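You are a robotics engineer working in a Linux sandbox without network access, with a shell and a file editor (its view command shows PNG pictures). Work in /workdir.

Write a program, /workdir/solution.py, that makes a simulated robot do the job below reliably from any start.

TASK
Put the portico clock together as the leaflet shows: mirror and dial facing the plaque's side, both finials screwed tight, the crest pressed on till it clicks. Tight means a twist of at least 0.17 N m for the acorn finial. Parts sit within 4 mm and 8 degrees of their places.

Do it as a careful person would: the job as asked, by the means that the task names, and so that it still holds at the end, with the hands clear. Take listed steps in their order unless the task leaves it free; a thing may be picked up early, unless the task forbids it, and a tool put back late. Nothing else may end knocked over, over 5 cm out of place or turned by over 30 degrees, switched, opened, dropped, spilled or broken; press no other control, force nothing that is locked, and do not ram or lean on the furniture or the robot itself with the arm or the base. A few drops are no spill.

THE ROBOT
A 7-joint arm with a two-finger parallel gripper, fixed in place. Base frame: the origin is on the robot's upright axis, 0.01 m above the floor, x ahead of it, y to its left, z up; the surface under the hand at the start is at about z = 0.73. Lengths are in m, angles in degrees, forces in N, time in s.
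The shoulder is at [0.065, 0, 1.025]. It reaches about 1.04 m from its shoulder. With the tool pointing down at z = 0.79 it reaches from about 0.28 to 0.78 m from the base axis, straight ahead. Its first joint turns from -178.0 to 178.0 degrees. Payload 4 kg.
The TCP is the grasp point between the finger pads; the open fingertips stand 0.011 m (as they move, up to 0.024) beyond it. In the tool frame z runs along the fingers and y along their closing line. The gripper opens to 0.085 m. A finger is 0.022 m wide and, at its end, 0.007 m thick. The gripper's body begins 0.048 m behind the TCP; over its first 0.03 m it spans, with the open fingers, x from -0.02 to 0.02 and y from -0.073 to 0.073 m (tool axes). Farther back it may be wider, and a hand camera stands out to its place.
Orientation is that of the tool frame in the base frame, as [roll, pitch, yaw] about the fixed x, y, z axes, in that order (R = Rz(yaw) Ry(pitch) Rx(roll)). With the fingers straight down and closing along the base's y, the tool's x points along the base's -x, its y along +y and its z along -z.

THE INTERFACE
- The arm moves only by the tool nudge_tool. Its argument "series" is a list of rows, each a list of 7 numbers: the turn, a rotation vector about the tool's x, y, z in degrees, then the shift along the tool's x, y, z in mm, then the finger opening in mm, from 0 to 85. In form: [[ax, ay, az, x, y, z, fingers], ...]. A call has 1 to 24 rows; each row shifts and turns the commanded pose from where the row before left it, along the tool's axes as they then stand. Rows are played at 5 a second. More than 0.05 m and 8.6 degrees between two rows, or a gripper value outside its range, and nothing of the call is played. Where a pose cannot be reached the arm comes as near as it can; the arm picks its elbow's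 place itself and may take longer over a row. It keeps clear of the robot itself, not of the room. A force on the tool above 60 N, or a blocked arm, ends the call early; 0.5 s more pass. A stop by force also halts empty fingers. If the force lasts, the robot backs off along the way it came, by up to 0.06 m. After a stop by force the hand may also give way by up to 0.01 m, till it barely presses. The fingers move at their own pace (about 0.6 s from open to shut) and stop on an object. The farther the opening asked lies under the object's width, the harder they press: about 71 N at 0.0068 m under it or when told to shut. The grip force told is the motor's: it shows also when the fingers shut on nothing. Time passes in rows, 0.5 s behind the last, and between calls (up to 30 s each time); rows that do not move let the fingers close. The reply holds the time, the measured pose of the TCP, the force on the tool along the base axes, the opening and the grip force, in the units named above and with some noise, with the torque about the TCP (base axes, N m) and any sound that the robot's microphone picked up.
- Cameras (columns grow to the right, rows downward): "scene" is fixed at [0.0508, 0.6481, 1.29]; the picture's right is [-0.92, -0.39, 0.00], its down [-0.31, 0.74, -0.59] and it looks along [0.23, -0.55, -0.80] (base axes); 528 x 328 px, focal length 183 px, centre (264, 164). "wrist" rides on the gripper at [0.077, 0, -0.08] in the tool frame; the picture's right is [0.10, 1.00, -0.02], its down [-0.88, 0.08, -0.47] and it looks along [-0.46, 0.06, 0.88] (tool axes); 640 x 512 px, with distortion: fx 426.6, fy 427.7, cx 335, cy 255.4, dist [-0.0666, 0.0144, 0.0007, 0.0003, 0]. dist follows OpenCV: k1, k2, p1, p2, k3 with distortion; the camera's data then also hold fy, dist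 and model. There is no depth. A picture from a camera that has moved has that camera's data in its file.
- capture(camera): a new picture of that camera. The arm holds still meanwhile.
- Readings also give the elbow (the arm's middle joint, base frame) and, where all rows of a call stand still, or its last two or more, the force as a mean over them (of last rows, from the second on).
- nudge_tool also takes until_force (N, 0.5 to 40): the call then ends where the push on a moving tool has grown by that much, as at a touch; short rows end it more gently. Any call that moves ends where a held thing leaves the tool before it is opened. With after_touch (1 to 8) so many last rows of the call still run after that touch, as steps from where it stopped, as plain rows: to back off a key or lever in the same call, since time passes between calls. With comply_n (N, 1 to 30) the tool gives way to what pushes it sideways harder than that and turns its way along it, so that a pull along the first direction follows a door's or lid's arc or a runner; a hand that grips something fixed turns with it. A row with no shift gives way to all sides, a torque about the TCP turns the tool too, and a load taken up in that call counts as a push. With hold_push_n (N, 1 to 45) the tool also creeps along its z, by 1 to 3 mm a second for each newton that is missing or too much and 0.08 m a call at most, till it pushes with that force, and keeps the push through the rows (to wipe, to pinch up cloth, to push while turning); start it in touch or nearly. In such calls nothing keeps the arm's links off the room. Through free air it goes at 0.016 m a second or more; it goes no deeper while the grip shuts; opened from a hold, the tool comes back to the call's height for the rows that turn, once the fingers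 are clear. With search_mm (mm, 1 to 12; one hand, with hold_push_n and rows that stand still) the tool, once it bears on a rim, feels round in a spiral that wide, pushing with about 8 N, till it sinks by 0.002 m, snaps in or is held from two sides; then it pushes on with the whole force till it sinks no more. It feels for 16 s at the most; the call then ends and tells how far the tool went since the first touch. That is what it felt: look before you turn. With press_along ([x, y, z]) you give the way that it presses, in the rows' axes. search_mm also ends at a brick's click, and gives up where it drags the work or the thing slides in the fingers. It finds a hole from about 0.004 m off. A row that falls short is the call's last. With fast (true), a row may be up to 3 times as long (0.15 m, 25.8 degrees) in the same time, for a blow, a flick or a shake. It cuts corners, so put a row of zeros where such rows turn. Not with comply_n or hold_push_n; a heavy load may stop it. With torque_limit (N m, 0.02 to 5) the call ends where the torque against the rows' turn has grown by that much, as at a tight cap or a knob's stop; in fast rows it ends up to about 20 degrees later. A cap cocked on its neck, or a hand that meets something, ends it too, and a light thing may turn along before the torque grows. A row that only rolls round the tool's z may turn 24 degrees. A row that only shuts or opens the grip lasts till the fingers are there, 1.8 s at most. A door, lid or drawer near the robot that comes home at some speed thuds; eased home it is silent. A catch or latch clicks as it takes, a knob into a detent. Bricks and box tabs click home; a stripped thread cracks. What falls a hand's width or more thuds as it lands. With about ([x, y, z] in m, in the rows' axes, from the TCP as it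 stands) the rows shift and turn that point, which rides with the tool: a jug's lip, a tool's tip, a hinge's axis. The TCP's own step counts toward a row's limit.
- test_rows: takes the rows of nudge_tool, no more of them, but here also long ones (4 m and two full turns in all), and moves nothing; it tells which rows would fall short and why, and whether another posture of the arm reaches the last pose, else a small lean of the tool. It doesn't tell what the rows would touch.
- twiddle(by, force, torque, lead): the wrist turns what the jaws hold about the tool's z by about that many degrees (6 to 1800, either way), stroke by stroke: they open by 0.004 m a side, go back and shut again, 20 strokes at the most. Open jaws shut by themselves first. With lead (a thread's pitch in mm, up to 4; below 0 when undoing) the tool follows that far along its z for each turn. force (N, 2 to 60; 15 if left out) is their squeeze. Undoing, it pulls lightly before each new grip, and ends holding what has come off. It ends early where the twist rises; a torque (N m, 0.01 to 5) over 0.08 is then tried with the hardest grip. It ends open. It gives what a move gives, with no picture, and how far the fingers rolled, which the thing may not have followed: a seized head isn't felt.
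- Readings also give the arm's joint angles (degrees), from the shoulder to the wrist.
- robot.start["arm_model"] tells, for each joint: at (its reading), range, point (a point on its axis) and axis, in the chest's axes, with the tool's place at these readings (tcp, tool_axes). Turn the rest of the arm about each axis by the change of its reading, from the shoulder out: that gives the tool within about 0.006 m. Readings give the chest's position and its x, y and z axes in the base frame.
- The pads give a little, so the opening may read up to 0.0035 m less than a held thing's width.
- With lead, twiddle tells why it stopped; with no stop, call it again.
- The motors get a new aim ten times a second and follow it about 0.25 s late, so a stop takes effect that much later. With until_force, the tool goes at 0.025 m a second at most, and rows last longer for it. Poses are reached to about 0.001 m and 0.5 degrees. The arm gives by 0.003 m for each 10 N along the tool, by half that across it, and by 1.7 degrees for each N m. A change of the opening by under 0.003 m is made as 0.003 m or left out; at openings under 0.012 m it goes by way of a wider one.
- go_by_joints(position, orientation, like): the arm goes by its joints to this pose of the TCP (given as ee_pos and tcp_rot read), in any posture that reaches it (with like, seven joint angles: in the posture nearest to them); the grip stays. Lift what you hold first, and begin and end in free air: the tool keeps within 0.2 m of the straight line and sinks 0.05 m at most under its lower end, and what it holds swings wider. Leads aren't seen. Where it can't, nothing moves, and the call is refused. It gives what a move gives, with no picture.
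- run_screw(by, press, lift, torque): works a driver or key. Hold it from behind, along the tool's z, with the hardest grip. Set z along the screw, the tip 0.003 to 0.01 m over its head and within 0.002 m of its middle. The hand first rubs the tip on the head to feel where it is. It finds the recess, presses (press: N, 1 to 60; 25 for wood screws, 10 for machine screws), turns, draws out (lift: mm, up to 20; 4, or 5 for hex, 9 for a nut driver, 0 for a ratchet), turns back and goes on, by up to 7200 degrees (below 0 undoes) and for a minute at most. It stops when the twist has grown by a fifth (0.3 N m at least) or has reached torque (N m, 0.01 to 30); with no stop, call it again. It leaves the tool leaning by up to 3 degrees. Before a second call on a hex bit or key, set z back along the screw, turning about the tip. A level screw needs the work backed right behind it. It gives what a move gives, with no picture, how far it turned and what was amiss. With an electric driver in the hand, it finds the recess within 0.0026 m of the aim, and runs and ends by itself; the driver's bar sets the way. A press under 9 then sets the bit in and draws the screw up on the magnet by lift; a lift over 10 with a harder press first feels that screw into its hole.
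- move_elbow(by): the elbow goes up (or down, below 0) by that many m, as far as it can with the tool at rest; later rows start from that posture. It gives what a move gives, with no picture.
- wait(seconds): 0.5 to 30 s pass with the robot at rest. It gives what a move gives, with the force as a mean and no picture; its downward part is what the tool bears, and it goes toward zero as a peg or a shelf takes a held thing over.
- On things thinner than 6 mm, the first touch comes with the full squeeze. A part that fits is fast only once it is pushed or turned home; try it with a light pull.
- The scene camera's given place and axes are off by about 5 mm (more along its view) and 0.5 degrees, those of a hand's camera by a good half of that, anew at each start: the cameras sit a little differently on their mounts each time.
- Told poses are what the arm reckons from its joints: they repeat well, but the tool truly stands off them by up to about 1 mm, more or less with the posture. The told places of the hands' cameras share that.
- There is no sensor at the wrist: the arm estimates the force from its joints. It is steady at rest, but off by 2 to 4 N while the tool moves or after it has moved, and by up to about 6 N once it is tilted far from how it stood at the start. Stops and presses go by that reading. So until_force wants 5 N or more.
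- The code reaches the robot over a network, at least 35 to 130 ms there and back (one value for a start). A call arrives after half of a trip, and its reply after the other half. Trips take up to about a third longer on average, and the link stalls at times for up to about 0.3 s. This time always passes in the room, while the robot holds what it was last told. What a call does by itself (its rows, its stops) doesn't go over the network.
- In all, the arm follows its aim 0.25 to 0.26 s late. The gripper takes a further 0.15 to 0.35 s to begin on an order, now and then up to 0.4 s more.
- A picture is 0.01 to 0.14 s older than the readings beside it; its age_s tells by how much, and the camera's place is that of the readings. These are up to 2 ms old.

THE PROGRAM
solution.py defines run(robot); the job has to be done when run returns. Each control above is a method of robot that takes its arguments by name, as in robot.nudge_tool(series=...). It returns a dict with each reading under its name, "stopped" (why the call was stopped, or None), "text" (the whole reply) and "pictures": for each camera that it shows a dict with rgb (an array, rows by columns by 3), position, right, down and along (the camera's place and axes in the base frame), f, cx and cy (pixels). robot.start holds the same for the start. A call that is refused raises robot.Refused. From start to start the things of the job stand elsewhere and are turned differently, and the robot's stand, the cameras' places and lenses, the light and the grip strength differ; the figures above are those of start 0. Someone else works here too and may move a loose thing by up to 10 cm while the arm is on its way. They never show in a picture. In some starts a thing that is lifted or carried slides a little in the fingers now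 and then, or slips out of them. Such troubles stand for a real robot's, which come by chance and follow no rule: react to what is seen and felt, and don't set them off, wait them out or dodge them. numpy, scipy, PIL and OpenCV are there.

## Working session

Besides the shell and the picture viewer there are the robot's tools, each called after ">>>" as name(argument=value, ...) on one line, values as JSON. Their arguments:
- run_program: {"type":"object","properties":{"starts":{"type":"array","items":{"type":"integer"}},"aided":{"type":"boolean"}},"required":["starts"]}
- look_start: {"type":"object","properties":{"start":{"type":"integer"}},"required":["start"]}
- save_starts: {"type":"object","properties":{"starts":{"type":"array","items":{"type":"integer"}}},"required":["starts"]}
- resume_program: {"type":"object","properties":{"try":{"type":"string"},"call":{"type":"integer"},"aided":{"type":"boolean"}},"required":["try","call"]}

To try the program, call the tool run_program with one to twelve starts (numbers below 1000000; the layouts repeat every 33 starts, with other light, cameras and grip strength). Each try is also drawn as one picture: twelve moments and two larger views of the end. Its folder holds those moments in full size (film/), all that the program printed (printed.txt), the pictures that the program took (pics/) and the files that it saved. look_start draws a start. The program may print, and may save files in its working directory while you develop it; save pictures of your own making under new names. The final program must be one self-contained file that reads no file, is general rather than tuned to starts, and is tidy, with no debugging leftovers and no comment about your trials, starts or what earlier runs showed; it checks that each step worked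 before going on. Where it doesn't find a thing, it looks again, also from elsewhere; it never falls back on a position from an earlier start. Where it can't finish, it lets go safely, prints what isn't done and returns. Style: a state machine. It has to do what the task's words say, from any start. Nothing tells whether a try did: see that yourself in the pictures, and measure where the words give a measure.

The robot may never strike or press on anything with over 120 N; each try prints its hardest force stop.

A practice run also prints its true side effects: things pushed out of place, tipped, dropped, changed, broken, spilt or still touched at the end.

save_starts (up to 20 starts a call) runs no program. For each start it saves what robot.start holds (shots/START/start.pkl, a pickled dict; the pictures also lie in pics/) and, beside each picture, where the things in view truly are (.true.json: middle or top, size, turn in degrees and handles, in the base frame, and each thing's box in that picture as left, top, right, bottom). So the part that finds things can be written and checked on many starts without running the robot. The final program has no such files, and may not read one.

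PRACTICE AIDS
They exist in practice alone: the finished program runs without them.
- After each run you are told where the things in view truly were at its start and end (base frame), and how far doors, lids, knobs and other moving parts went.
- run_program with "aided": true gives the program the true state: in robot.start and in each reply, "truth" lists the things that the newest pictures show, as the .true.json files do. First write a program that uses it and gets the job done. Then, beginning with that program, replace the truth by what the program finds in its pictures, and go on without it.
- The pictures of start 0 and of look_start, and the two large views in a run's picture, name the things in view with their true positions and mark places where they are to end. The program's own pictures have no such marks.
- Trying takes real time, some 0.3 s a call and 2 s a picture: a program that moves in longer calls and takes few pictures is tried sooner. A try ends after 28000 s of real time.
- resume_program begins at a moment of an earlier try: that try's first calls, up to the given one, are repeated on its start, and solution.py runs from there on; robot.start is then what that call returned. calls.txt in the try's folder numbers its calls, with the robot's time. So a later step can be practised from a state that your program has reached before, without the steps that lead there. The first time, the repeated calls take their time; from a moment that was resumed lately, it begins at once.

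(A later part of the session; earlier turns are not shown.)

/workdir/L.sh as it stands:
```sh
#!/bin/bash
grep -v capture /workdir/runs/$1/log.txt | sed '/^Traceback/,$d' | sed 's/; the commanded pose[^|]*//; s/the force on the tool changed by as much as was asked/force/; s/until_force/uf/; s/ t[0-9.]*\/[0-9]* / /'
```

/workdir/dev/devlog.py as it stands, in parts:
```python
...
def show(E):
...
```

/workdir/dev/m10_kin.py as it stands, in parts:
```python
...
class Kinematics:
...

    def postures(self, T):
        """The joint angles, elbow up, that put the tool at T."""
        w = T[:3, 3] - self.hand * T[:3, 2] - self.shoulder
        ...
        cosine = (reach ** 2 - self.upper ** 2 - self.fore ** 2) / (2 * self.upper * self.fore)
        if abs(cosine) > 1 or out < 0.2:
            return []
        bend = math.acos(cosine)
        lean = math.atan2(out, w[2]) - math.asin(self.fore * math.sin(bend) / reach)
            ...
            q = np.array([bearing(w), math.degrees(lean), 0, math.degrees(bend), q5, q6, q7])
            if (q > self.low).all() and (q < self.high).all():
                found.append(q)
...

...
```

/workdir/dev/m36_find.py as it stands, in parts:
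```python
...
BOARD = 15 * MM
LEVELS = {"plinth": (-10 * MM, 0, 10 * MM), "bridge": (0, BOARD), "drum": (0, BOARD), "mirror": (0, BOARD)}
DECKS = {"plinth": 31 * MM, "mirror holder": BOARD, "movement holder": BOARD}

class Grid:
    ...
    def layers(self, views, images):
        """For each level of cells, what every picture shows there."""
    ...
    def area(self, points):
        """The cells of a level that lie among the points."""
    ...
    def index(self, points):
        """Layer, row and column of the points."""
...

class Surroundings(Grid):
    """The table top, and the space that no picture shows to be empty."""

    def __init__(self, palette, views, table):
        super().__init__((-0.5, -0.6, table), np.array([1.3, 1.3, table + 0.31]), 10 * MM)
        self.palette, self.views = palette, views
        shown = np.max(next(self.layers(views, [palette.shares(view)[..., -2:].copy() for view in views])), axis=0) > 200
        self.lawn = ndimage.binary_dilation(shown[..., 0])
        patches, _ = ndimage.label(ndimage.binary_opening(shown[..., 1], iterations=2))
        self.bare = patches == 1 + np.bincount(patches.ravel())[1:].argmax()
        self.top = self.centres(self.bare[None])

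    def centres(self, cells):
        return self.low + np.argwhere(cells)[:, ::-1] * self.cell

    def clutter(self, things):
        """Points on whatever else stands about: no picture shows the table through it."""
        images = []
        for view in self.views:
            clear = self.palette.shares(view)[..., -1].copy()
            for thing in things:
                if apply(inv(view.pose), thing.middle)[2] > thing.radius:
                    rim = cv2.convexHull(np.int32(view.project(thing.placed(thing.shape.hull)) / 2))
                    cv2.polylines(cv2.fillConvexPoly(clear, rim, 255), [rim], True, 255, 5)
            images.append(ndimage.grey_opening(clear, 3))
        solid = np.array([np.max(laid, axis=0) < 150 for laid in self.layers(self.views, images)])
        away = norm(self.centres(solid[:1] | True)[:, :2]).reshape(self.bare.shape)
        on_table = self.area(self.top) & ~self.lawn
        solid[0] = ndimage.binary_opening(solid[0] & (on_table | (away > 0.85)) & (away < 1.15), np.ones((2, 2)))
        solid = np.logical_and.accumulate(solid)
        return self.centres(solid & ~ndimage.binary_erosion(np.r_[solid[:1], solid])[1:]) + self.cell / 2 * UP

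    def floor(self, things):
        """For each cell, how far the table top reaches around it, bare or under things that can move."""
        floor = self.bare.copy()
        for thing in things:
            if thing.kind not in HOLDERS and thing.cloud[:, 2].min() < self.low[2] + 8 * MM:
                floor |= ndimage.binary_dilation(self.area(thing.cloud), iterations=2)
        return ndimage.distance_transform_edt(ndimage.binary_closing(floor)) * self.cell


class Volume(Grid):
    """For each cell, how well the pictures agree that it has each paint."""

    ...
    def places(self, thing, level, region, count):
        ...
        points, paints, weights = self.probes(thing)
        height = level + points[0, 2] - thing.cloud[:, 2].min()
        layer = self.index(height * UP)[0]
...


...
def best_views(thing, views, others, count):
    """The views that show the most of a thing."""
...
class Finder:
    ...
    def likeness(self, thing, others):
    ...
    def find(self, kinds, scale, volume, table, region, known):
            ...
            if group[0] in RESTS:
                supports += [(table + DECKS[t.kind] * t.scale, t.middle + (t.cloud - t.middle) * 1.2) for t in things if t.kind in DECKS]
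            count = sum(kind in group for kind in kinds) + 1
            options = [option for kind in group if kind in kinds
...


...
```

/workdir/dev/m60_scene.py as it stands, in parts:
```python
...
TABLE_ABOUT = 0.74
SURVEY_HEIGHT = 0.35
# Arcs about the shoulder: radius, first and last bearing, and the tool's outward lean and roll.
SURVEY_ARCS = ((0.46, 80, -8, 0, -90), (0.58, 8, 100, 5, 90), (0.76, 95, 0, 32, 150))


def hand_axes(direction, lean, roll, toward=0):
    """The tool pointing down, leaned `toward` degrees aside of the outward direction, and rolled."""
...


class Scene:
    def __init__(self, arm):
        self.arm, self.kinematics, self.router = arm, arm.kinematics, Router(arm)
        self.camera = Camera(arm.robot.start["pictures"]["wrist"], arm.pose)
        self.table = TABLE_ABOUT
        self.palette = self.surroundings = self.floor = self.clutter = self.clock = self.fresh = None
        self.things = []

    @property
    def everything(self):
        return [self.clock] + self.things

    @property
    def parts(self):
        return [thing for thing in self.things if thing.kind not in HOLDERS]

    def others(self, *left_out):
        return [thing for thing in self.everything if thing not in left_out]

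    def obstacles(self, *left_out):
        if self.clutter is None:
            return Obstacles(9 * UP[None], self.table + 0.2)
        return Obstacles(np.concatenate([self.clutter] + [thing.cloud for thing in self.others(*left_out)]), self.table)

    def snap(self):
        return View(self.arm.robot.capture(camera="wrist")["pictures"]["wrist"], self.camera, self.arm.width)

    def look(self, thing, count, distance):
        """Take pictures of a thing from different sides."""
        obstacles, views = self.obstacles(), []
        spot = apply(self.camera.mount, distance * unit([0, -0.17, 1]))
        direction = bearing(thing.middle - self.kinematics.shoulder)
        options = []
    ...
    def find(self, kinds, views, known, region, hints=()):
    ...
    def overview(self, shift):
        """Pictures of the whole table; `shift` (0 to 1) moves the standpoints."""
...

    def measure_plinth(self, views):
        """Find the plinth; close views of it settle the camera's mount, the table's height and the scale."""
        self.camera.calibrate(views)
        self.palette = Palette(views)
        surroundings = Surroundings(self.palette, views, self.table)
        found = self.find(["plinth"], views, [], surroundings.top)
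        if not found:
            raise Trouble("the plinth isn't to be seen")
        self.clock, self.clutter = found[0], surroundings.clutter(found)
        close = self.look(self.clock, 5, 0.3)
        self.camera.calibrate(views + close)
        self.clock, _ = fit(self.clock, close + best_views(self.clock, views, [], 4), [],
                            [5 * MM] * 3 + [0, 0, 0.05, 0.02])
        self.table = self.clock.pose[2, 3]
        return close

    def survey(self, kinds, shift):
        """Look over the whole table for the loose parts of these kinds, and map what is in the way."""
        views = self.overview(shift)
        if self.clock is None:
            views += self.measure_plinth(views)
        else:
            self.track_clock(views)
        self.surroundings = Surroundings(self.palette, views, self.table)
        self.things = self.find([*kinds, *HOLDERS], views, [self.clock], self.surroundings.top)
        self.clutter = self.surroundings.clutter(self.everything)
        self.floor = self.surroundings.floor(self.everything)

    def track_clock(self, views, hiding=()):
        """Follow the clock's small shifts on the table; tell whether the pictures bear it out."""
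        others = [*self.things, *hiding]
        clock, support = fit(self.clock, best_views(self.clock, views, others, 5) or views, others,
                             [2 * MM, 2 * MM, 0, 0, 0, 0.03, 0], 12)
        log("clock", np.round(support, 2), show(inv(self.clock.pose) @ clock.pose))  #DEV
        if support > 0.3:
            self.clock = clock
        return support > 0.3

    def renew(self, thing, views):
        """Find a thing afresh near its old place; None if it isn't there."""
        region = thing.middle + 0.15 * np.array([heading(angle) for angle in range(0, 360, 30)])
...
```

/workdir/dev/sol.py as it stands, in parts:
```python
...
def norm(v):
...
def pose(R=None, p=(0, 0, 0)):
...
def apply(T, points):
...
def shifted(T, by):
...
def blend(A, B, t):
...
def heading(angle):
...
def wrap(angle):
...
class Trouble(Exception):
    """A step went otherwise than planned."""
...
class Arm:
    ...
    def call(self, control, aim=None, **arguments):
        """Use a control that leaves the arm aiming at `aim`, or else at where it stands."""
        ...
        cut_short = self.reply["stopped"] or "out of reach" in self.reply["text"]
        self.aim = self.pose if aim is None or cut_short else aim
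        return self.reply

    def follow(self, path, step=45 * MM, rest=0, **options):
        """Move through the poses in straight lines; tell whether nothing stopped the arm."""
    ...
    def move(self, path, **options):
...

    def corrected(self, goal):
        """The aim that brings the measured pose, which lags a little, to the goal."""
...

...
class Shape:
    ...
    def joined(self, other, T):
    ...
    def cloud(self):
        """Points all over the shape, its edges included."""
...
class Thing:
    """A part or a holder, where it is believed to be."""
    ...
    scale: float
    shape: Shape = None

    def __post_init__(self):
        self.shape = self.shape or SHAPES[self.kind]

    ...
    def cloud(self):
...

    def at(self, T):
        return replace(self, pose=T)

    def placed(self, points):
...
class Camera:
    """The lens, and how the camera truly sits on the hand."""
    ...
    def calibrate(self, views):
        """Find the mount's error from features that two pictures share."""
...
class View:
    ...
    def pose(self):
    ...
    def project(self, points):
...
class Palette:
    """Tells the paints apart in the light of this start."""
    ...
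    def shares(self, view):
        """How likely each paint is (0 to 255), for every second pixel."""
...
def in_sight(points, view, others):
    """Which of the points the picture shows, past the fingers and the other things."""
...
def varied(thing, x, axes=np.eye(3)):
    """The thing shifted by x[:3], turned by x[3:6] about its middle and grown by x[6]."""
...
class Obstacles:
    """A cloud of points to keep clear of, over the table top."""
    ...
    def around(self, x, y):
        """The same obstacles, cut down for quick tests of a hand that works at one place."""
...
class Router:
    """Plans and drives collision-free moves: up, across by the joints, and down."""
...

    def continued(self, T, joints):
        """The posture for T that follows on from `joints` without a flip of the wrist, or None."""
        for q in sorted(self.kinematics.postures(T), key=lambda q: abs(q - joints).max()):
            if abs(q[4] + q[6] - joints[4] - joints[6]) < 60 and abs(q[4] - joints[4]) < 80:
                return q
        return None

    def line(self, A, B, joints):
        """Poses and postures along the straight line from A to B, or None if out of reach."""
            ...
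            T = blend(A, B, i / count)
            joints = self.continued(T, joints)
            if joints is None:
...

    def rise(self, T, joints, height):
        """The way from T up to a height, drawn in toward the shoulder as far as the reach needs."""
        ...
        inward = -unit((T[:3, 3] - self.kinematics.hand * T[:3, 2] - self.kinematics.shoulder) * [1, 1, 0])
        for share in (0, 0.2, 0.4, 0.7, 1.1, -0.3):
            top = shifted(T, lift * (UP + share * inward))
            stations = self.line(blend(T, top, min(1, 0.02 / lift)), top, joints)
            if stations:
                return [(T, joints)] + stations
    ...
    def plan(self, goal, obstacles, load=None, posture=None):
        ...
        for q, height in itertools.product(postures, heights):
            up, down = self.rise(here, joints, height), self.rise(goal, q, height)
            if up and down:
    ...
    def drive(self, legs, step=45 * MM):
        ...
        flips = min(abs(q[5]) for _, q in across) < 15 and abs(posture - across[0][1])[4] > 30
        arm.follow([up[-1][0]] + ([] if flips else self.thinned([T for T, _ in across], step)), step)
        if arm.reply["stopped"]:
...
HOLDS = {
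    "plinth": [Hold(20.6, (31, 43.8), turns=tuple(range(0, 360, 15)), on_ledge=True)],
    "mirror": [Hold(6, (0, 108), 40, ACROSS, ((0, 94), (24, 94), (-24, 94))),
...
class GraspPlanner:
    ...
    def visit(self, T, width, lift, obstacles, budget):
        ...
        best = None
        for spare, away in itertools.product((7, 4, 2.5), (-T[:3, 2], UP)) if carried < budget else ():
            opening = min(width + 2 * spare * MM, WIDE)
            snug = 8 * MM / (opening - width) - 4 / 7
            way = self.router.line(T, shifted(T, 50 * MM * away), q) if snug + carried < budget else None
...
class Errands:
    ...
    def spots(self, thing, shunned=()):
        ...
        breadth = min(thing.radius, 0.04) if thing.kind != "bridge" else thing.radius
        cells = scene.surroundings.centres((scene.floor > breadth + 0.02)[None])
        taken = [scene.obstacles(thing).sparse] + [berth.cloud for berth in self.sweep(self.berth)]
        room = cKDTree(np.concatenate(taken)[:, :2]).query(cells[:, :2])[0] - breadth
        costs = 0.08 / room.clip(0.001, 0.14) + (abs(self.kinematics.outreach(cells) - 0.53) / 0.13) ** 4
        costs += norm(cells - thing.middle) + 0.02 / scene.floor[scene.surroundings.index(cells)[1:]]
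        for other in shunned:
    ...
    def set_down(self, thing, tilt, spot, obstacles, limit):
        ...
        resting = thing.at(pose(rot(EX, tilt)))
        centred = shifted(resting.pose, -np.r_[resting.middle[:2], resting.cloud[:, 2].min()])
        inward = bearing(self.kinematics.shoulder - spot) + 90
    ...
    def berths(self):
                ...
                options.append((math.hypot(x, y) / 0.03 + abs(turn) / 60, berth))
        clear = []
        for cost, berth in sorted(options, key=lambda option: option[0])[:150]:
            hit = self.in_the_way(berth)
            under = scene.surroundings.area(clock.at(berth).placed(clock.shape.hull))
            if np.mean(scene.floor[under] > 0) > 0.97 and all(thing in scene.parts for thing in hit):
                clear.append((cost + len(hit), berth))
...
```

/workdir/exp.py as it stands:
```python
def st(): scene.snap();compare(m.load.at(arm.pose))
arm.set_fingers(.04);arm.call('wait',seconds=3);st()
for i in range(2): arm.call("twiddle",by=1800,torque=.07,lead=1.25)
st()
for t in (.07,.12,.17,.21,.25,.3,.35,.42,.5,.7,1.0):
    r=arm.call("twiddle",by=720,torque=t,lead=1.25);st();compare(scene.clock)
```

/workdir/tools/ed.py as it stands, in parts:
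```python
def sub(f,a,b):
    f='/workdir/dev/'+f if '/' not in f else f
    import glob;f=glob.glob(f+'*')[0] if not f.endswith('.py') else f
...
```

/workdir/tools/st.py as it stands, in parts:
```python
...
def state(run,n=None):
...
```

```bash
cd /workdir
cd tools; python - <<'EOF'
from ed import sub
sub('m52','turns=tuple(range(0, 360, 15)), on_ledge=True)]','turns=tuple(range(15, 360, 30)), on_ledge=True)]')
sub('m52','itertools.product((7, 4, 2.5), (-T[:3, 2], UP))','itertools.product((7, 4, 2.5), (-T[:3, 2], UP))')
sub('m52','snug = 8 * MM / (opening - width) - 4 / 7','snug = 8 * MM / max(opening - width, 0.1 * MM) - 4 / 7')
# start leg with slack
sub('m10','''    def postures(self, T):
        """The joint angles, elbow up, that put the tool at T."""''','''    def postures(self, T, slack=0):
        """The joint angles, elbow up, that put the tool at T; `slack` widens the joints' ranges."""''')
sub('m10','if abs(cosine) > 1 or out < 0.2:','if abs(cosine) > 1 + slack / 200 or out < 0.2 - slack / 200:')
sub('m10','bend = math.acos(cosine)','bend = math.acos(np.clip(cosine, -1, 1))')
sub('m10','(q > self.low).all() and (q < self.high).all()','(q > self.low - slack).all() and (q < self.high + slack).all()')
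sub('m50','''    def continued(self, T, joints):
        """The posture for T that follows on from `joints` without a flip of the wrist, or None."""
        for q in sorted(self.kinematics.postures(T), key=lambda q: abs(q - joints).max()):
            if abs(q[4] + q[6] - joints[4] - joints[6]) < 60 and abs(q[4] - joints[4]) < 80:
                return q
        return None

    def line(self, A, B, joints):''','''    def continued(self, T, joints, slack=0):
        """The posture for T that follows on from `joints` without a flip of the wrist, or None."""
        for q in sorted(self.kinematics.postures(T, slack), key=lambda q: abs(q - joints)[4:6].sum()):
            if slack:
                return joints + wrap(q - joints)
            if abs(q[4] + q[6] - joints[4] - joints[6]) < 60 and abs(q[4] - joints[4]) < 80:
                return q
        return None

    def line(self, A, B, joints, slack=0):''')
sub('m50','joints = self.continued(T, joints)','joints = self.continued(T, joints, slack)')
sub('m50','''        for share in (0, 0.2, 0.4, 0.7, 1.1, -0.3):
            top = shifted(T, lift * (UP + share * inward))
            stations = self.line(blend(T, top, min(1, 0.02 / lift)), top, joints)
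''','''        for slack, share in itertools.product(slacks, (0, 0.2, 0.4, 0.7, 1.1, -0.3)):
            top = shifted(T, lift * (UP + share * inward))
            stations = self.line(blend(T, top, min(1, 0.02 / lift)), top, joints, slack)
''')
sub('m50','def rise(self, T, joints, height):','def rise(self, T, joints, height, slacks=(0,)):')
sub('m50','self.rise(here, joints, height), self','self.rise(here, joints, height, (0, 21)), self')
sub('m50','''        arm.follow([up[-1][0]] + ([] if flips''','''        arm.follow([up[-1][0]] + ([] if flips''')
# Arm: note a lost load
sub('m12','''        self.aim = self.pose if aim is None or cut_short else aim
''','''        self.aim = self.pose if aim is None or cut_short else aim
        if "left the tool" in (self.reply["stopped"] or ""):
            raise Trouble("the part slipped out of the fingers")
''')
sub('m12','''    def corrected(''','''    def push_down(self, force, rows=2, **options):
        """Creep downward till the tool bears on something with this force."""
        self.call("nudge_tool", series=[[0] * 6 + [self.opening / MM]] * rows, hold_push_n=force,
                  press_along=(-self.pose[2, :3]).tolist(), **options)

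    def corrected(''')
s=open('/workdir/dev/m36_find.py').read()
a=s.index('class Surroundings');b=s.index('class Volume')
s=s[:a]+'''class Surroundings(Grid):
    """The table top, and the space that no picture shows to be empty."""

    def __init__(self, palette, views, table):
        super().__init__((-0.5, -0.6, table), np.array([1.3, 1.3, table + 0.31]), 10 * MM)
        self.palette = palette
        patches, _ = ndimage.label(ndimage.binary_opening(self.showing("table", views), iterations=2))
        self.bare = patches == np.bincount(patches.ravel(), patches.ravel() > 0).argmax()
        self.top = self.centres(self.bare[None])
        self.extent = self.area(self.top) & ~ndimage.binary_dilation(self.showing("grass", views))
        self.tall = np.zeros((0, 3))
        self.see(views)

    def showing(self, channel, views):
        images = [self.palette.shares(view)[..., CHANNELS.index(channel)].copy() for view in views]
        return np.max(next(self.layers(views, images)), axis=0) > 200

    def centres(self, cells):
        return self.low + np.argwhere(cells)[:, ::-1] * self.cell

    def see(self, views):
        self.bare |= self.showing("table", views) & self.extent

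    def under(self, things):
        cells = np.any([self.area(thing.placed(thing.shape.hull)) for thing in things] + [0 * self.bare], axis=0)
        return ndimage.binary_dilation(cells, iterations=2)

    def on_table(self, things):
        return [thing for thing in things if thing.kind not in HOLDERS and thing.bottom < self.low[2] + 8 * MM]

    def carve(self, views, things):
        """Map whatever else stands about: no picture shows the table through it."""
        images = []
        for view in views:
            clear = self.palette.shares(view)[..., -1].copy()
            for thing in things:
                if apply(inv(view.pose), thing.middle)[2] > thing.radius:
                    rim = cv2.convexHull(np.int32(view.project(thing.placed(thing.shape.hull)) / 2))
                    cv2.polylines(cv2.fillConvexPoly(clear, rim, 255), [rim], True, 255, 5)
            images.append(ndimage.grey_opening(clear, 3))
        solid = np.array([np.max(laid, axis=0) < 150 for laid in self.layers(views, images)])
        away = norm(self.centres(solid[:1] | True)[:, :2]).reshape(self.bare.shape)
        solid[0] = ndimage.binary_opening(solid[0] & (self.extent | (away > 0.85)) & (away < 1.15), np.ones((2, 2)))
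        solid = np.logical_and.accumulate(solid)
        self.tall = self.centres(solid & ~ndimage.binary_erosion(np.r_[solid[:1], solid])[1:]) + self.cell / 2 * UP

    def clutter(self, things):
        """Points on all that covers the table and is none of the things."""
        unknown = ~self.bare & ~self.under(things)
        flat = ndimage.binary_opening(unknown & ndimage.binary_erosion(self.extent, iterations=2), np.ones((2, 2)))
        return np.r_[self.tall[unknown[self.index(self.tall)[1:]]], self.centres(flat[None]) + BOARD * UP]

    def floor(self, things):
        """For each cell, how far the table top reaches around it, bare or under things that can move."""
        floor = ndimage.binary_closing(self.bare | (self.under(self.on_table(things)) & self.extent))
        return ndimage.distance_transform_edt(floor) * self.cell


'''+s[b:]
open('/workdir/dev/m36_find.py','w').write(s)
sub('m22','''    @property
    def core(''','''    @property
    def bottom(self):
        return self.placed(self.shape.hull)[:, 2].min()

    @property
    def core(''')
sub('m36','height = level + points[0, 2] - thing.cloud[:, 2].min()','height = level + points[0, 2] - thing.bottom')
sub('m36','DECKS = {"plinth": 31 * MM, "mirror holder": BOARD, "movement holder": BOARD}','DECKS = {"plinth": 31 * MM, "bridge": 13 * MM, "mirror holder": BOARD, "movement holder": BOARD, "bridge rest": 4.4 * MM}')
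sub('m36','''                supports += [(table + DECKS[t.kind] * t.scale, t.middle + (t.cloud - t.middle) * 1.2) for t in things if t.kind in DECKS]
''','''                supports += [(deck.pose[2, 3] + DECKS[deck.kind] * deck.scale, deck.middle + (deck.cloud - deck.middle) * 1.2)
                             for thing in things for deck in (thing, *thing.mounted) if deck.kind in DECKS]
''')
sub('m22','''    shape: Shape = None

''','''    shape: Shape = None
    seats: tuple = ()  # the kinds and relative poses of the parts that are mounted on it

''')
sub('m22','''    def at(self, T):
        return replace(self, pose=T)
''','''    @property
    def mounted(self):
        return [Thing(kind, self.pose @ seat, self.scale) for kind, seat in self.seats]

    def at(self, T):
        return replace(self, pose=T)

    def with_part(self, kind, seat):
        shape = self.shape.joined(SHAPES[kind], pose(seat[:3, :3], seat[:3, 3] / self.scale))
        return replace(self, shape=shape, seats=(*self.seats, (kind, seat)))
''')
sub('m64','''        cells = scene.surroundings.centres((scene.floor > breadth + 0.02)[None])
''','''        floor = scene.surroundings.floor(scene.everything)
        cells = scene.surroundings.centres((floor > breadth + 0.02)[None])
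''')
sub('m64','0.02 / scene.floor[scene.surroundings.index(cells)[1:]]','0.02 / floor[floor > breadth + 0.02]')
sub('m64','''        clear = []
''','''        floor, clear = scene.surroundings.floor(scene.everything), []
''')
sub('m64','np.mean(scene.floor[under] > 0) > 0.97','np.mean(floor[under] > 0) > 0.98')
sub('m64','resting.cloud[:, 2].min()','resting.bottom')
s=open('/workdir/dev/m60_scene.py').read()
a=s.index('class Scene');b=s.index('    def snap(');c=s.index('    def measure_plinth(')
s=s[:a]+'''class Scene:
    def __init__(self, arm, kinds):
        self.arm, self.kinematics, self.router = arm, arm.kinematics, Router(arm)
        self.camera = Camera(arm.robot.start["pictures"]["wrist"], arm.pose)
        self.table = TABLE_ABOUT
        self.palette = self.surroundings = self.clock = None
        self.things, self.missing = [], list(kinds)

    @property
    def everything(self):
        return [self.clock] + self.things

    @property
    def parts(self):
        return [thing for thing in self.things if thing.kind not in HOLDERS]

    def others(self, *left_out):
        return [thing for thing in self.everything if thing not in left_out]

    def obstacles(self, *left_out):
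        if self.clock is None:
            return Obstacles(9 * UP[None], self.table + 0.2)
        clouds = [thing.cloud for thing in self.others(*left_out)]
        return Obstacles(np.concatenate([self.surroundings.clutter(self.everything), *clouds]), self.table)

    def remove(self, thing):
        """Forget a loose part. The table is bare where it stood, but the bridge may have hidden its rest."""
        self.things.remove(thing)
        if thing.kind != "bridge":
            self.surroundings.bare |= self.surroundings.under(self.surroundings.on_table([thing])) & self.surroundings.extent

'''+s[b:c]+'''    def measure_plinth(self, views):
        """Find the plinth; close views of it settle the camera's mount, the table's height and the scale."""
        self.camera.calibrate(views)
        self.palette = Palette(views)
        self.surroundings = Surroundings(self.palette, views, self.table)
        found = self.find(["plinth"], views, [], self.surroundings.top)
        if not found:
            raise Trouble("the plinth isn't to be seen")
        self.clock = found[0]
        self.surroundings.carve(views, found)
        close = self.look(self.clock, 5, 0.3)
        self.camera.calibrate(views + close)
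        self.clock, _ = fit(self.clock, close + best_views(self.clock, views, [], 4), [],
                            [5 * MM] * 3 + [0, 0, 0.05, 0.02])
        self.table = self.clock.pose[2, 3]
        return close

    def survey(self, shift):
        """Look over the whole table for the clock and the loose parts, and map what is in the way."""
        views = self.overview(shift)
        if self.clock is None:
            views += self.measure_plinth(views)
        else:
            self.find_clock(views)
        self.surroundings = Surroundings(self.palette, views, self.table)
        hints, self.missing, self.things = self.things, self.missing + [part.kind for part in self.parts], []
        self.discover(views, self.surroundings.top, hints, HOLDERS)
        self.surroundings.carve(views, self.everything)

    def discover(self, views, region, hints, holders=()):
        """Add the missing parts that the pictures show in a region, and return them."""
        found = self.find([*self.missing, *holders], views, self.everything, region, hints)
        self.things[:0] = found
        for thing in found:
            if thing.kind in self.missing:
                self.missing.remove(thing.kind)
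        return found

    def track_clock(self, views, hiding=(), guesses=()):
        """Follow the clock's small shifts on the table; tell whether the pictures bear it out."""
        others = [*self.things, *hiding]
        clock, support = max((fit(guess, best_views(guess, views, others, 5) or views, others,
                                  [2 * MM, 2 * MM, 0, 0, 0, 0.03, 0], 12) for guess in (self.clock, *guesses)),
                             key=lambda fitted: fitted[1])
        log("clock", np.round(support, 2), show(inv(self.clock.pose) @ clock.pose))  #DEV
        if support > CLOCK_SUPPORT:
            self.clock = clock
        return support > CLOCK_SUPPORT

    def find_clock(self, views):
        """Find the clock, also if it has been shifted or turned a good deal."""
        found = self.find(["plinth"], views, [], around(self.clock.middle, 0.25)) if views else []
        guesses = [self.clock.at(plinth.pose) for plinth in found if gap(plinth.pose, self.clock.pose)[1] < 90]
        guesses = [guess.at(shifted(guess.pose, (self.table - guess.pose[2, 3]) * UP)) for guess in guesses]
        guesses += [varied(self.clock, [0, 0, 0, 0, 0, turn, 0]) for turn in (-0.2, -0.1, 0.1, 0.2)]
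        if not self.track_clock(views, guesses=guesses):
            raise Trouble("the clock isn't to be seen where it stood")

    def shows(self, thing, view, others):
        """Whether a picture has the thing's colours in its place, or shows too little of that place to tell."""
        points = thing.placed(thing.shape.hull)
        return in_sight(points, view, others).mean() < 0.6 or self.palette.likeness(thing, [view], others)[0] > 0.12

    def renew(self, thing, distances):
        """Look for a loose part near its old place, from each of the distances till it is found.

        Returns what was found and the last pictures."""
        hints = [thing, varied(thing, [0, 0, 0, 0, 0, math.pi, 0])]
        views = self.look(thing, 2, distances[0])
        self.remove(thing)
        self.missing.append(thing.kind)
        found = self.discover(views, around(thing.middle, distances[0] * 0.7), hints) if views else []
        for distance in distances[1:]:
            if not any(new.kind == thing.kind for new in found):
                views = self.look(thing, 3, distance)
                found += self.discover(views, around(thing.middle, distance * 0.7), hints) if views else []
        return found, views

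    def locate(self, thing, distance):
        """Look at a loose part, and for any neighbour that is gone; return it if it lay about as expected."""
        found, views = self.renew(thing, (distance, WIDE_LOOK))
        if views:
            self.surroundings.see(views)
        for other in self.parts:
            best = best_views(other, views, self.others(other), 2)
            if other not in found and best and not any(self.shows(other, view, self.others(other)) for view in best):
                log("GONE", other.kind)  #DEV
                self.renew(other, (WIDE_LOOK,))
        return next((new for new in found if new.kind == thing.kind and norm(new.middle - thing.middle) < 0.04), None)


'''
s=s.replace('''def hand_axes(''','''def around(point, radius):
    return point + radius * np.array([heading(angle) for angle in range(0, 360, 30)])


def hand_axes(''').replace('SURVEY_HEIGHT = 0.35\n','SURVEY_HEIGHT = 0.35\nWIDE_LOOK = 0.36\nCLOCK_SUPPORT = 0.36\n')
open('/workdir/dev/m60_scene.py','w').write(s)
EOF
grep -h "^clock" ../runs/01[01]_*/log.txt | awk '{print $2}' | sort -n | paste -sd' '; grep -h "^standoff" ../runs/01[12]_*/log.txt | awk '{print $(NF-1)"/"$NF}' | sort -n | paste -sd' '
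```

```text
0.0 0.0 0.0 0.15 0.18 0.2 0.2 0.21 0.23 0.27 0.34 0.46 0.5 0.5 0.51 0.51 0.51 0.52 0.54 0.54 0.54 0.54 0.55 0.55 0.56 0.57 0.58 0.58 0.59 0.59 0.59 0.59 0.6 0.6 0.6 0.6 0.61 0.61 0.62 0.62 0.62 0.62 0.62 0.62 0.63 0.63 0.63 0.63 0.63 0.63 0.63 0.64 0.64 0.64 0.64 0.64 0.64 0.65 0.65 0.65 0.65 0.65 0.65 0.66 0.66 0.66 0.67 0.67 0.67 0.68 0.68 0.68 0.69 0.69 0.7 0.7 0.7 0.7 0.7 0.72 0.73 0.73 0.74
0.6/0.84 0.6/0.91 0.62/0.89 0.64/0.83 0.65/0.85 0.65/0.91 0.68/0.87 0.72/0.9 0.75/0.87 0.76/0.85 0.76/0.88 0.77/0.45 0.77/0.86 0.77/0.92 0.78/0.88 0.79/0.67 0.79/0.84 0.8/0.76 0.8/0.89 0.81/0.62 0.81/0.85 0.82/0.82 0.84/0.58 0.86/0.71 0.86/0.77 0.88/0.81 0.89/0.6 0.95/0.77
```

```bash
cd /workdir && ls -la . dev tools && wc -l dev/m*.py && cat build.sh L.sh
```

```text
.:
total 60
drwxr-xr-x  9 agent agent 4096 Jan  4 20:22 .
drwxr-xr-x 22 root  root  4096 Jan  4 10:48 ..
-rwxr-xr-x  1 agent agent  223 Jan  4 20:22 L.sh
-rwxr-xr-x  1 agent agent   57 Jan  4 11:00 build.sh
drwxr-xr-x  3 agent agent 4096 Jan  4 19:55 dev
-rw-r--r--  1 agent agent  309 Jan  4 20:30 exp.py
drwxr-xr-x  2 agent agent 4096 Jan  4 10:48 pics
-rw-r--r--  1 agent agent   32 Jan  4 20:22 resume.txt
drwxr-xr-x 36 agent agent 4096 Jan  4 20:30 runs
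drwxr-xr-x 42 agent agent 4096 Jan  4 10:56 shots
-rw-r--r--  1 agent agent  140 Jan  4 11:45 solution.py
drwxr-xr-x  3 agent agent 4096 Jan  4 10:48 start0
drwxr-xr-x  2 agent agent 4096 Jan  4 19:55 tools
drwxr-xr-x  2 agent agent 4096 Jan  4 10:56 view

dev:
total 256
drwxr-xr-x 3 agent agent  4096 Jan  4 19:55 .
drwxr-xr-x 9 agent agent  4096 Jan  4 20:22 ..
drwxr-xr-x 2 agent agent  4096 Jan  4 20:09 __pycache__
-rw-r--r-- 1 agent agent  3739 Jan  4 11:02 ba_test.py
-rw-r--r-- 1 agent agent  2914 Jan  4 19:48 devlog.py
-rw-r--r-- 1 agent agent  1329 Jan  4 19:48 devrun.py
-rw-r--r-- 1 agent agent  2135 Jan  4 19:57 m00_head.py
-rw-r--r-- 1 agent agent  3455 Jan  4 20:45 m10_kin.py
-rw-r--r-- 1 agent agent  3467 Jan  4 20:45 m12_arm.py
-rw-r--r-- 1 agent agent  9584 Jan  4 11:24 m20_shapes.py
-rw-r--r-- 1 agent agent  6174 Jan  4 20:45 m22_parts.py
-rw-r--r-- 1 agent agent  5711 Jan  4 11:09 m30_camera.py
-rw-r--r-- 1 agent agent  4219 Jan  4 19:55 m32_colour.py
-rw-r--r-- 1 agent agent  4109 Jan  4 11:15 m34_fit.py
-rw-r--r-- 1 agent agent 13975 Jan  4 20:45 m36_find.py
-rw-r--r-- 1 agent agent  8397 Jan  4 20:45 m50_route.py
-rw-r--r-- 1 agent agent  8505 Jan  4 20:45 m52_grasp.py
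-rw-r--r-- 1 agent agent 10074 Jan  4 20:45 m60_scene.py
-rw-r--r-- 1 agent agent  1742 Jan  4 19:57 m62_hand.py
-rw-r--r-- 1 agent agent 10141 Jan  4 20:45 m64_errands.py
-rw-r--r-- 1 agent agent  7727 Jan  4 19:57 m70_machine.py
-rw-r--r-- 1 agent agent 95075 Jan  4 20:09 sol.py
-rw-r--r-- 1 agent agent  1510 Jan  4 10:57 x0.py

tools:
total 104
drwxr-xr-x 2 agent agent 4096 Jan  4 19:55 .
drwxr-xr-x 9 agent agent 4096 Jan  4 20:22 ..
-rw-r--r-- 1 agent agent 1898 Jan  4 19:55 chain.py
-rw-r--r-- 1 agent agent 2697 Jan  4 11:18 closeups_solution.py
-rw-r--r-- 1 agent agent 2424 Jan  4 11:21 colours.py
-rw-r--r-- 1 agent agent 1794 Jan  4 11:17 cover.py
-rw-r--r-- 1 agent agent 1800 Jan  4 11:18 cover2.py
-rw-r--r-- 1 agent agent  943 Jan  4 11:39 dbg_find.py
-rw-r--r-- 1 agent agent  728 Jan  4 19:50 dbg_plan.py
-rw-r--r-- 1 agent agent 1806 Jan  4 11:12 dimfit.py
-rw-r--r-- 1 agent agent 1921 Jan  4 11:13 dims.json
-rw-r--r-- 1 agent agent  226 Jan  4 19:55 ed.py
-rw-r--r-- 1 agent agent 1170 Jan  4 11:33 feas.py
-rw-r--r-- 1 agent agent 1388 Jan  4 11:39 find_test.py
-rw-r--r-- 1 agent agent 1914 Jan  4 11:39 gt.py
-rw-r--r-- 1 agent agent 1731 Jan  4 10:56 lay.py
-rw-r--r-- 1 agent agent  855 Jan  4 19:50 mapview.py
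-rw-r--r-- 1 agent agent  775 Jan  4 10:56 mont.py
-rw-r--r-- 1 agent agent 2330 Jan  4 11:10 off.py
-rw-r--r-- 1 agent agent 5541 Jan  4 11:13 params.py
-rw-r--r-- 1 agent agent 1430 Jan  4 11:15 plan_test.py
-rw-r--r-- 1 agent agent  899 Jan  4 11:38 scene_view.py
-rw-r--r-- 1 agent agent  397 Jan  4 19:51 shares.py
-rw-r--r-- 1 agent agent  218 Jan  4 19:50 st.py
-rw-r--r-- 1 agent agent  720 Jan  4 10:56 truth.py
   91 dev/m00_head.py
   68 dev/m10_kin.py
   82 dev/m12_arm.py
  209 dev/m20_shapes.py
  151 dev/m22_parts.py
  129 dev/m30_camera.py
   75 dev/m32_colour.py
   84 dev/m34_fit.py
  240 dev/m36_find.py
  176 dev/m50_route.py
  186 dev/m52_grasp.py
  192 dev/m60_scene.py
   35 dev/m62_hand.py
  179 dev/m64_errands.py
  164 dev/m70_machine.py
 2061 total
#!/bin/bash
cd /workdir; cat dev/m[0-9]*.py > dev/sol.py
#!/bin/bash
grep -v capture /workdir/runs/$1/log.txt | sed '/^Traceback/,$d' | sed 's/; the commanded pose[^|]*//; s/the force on the tool changed by as much as was asked/force/; s/until_force/uf/; s/ t[0-9.]*\/[0-9]* / /'
```

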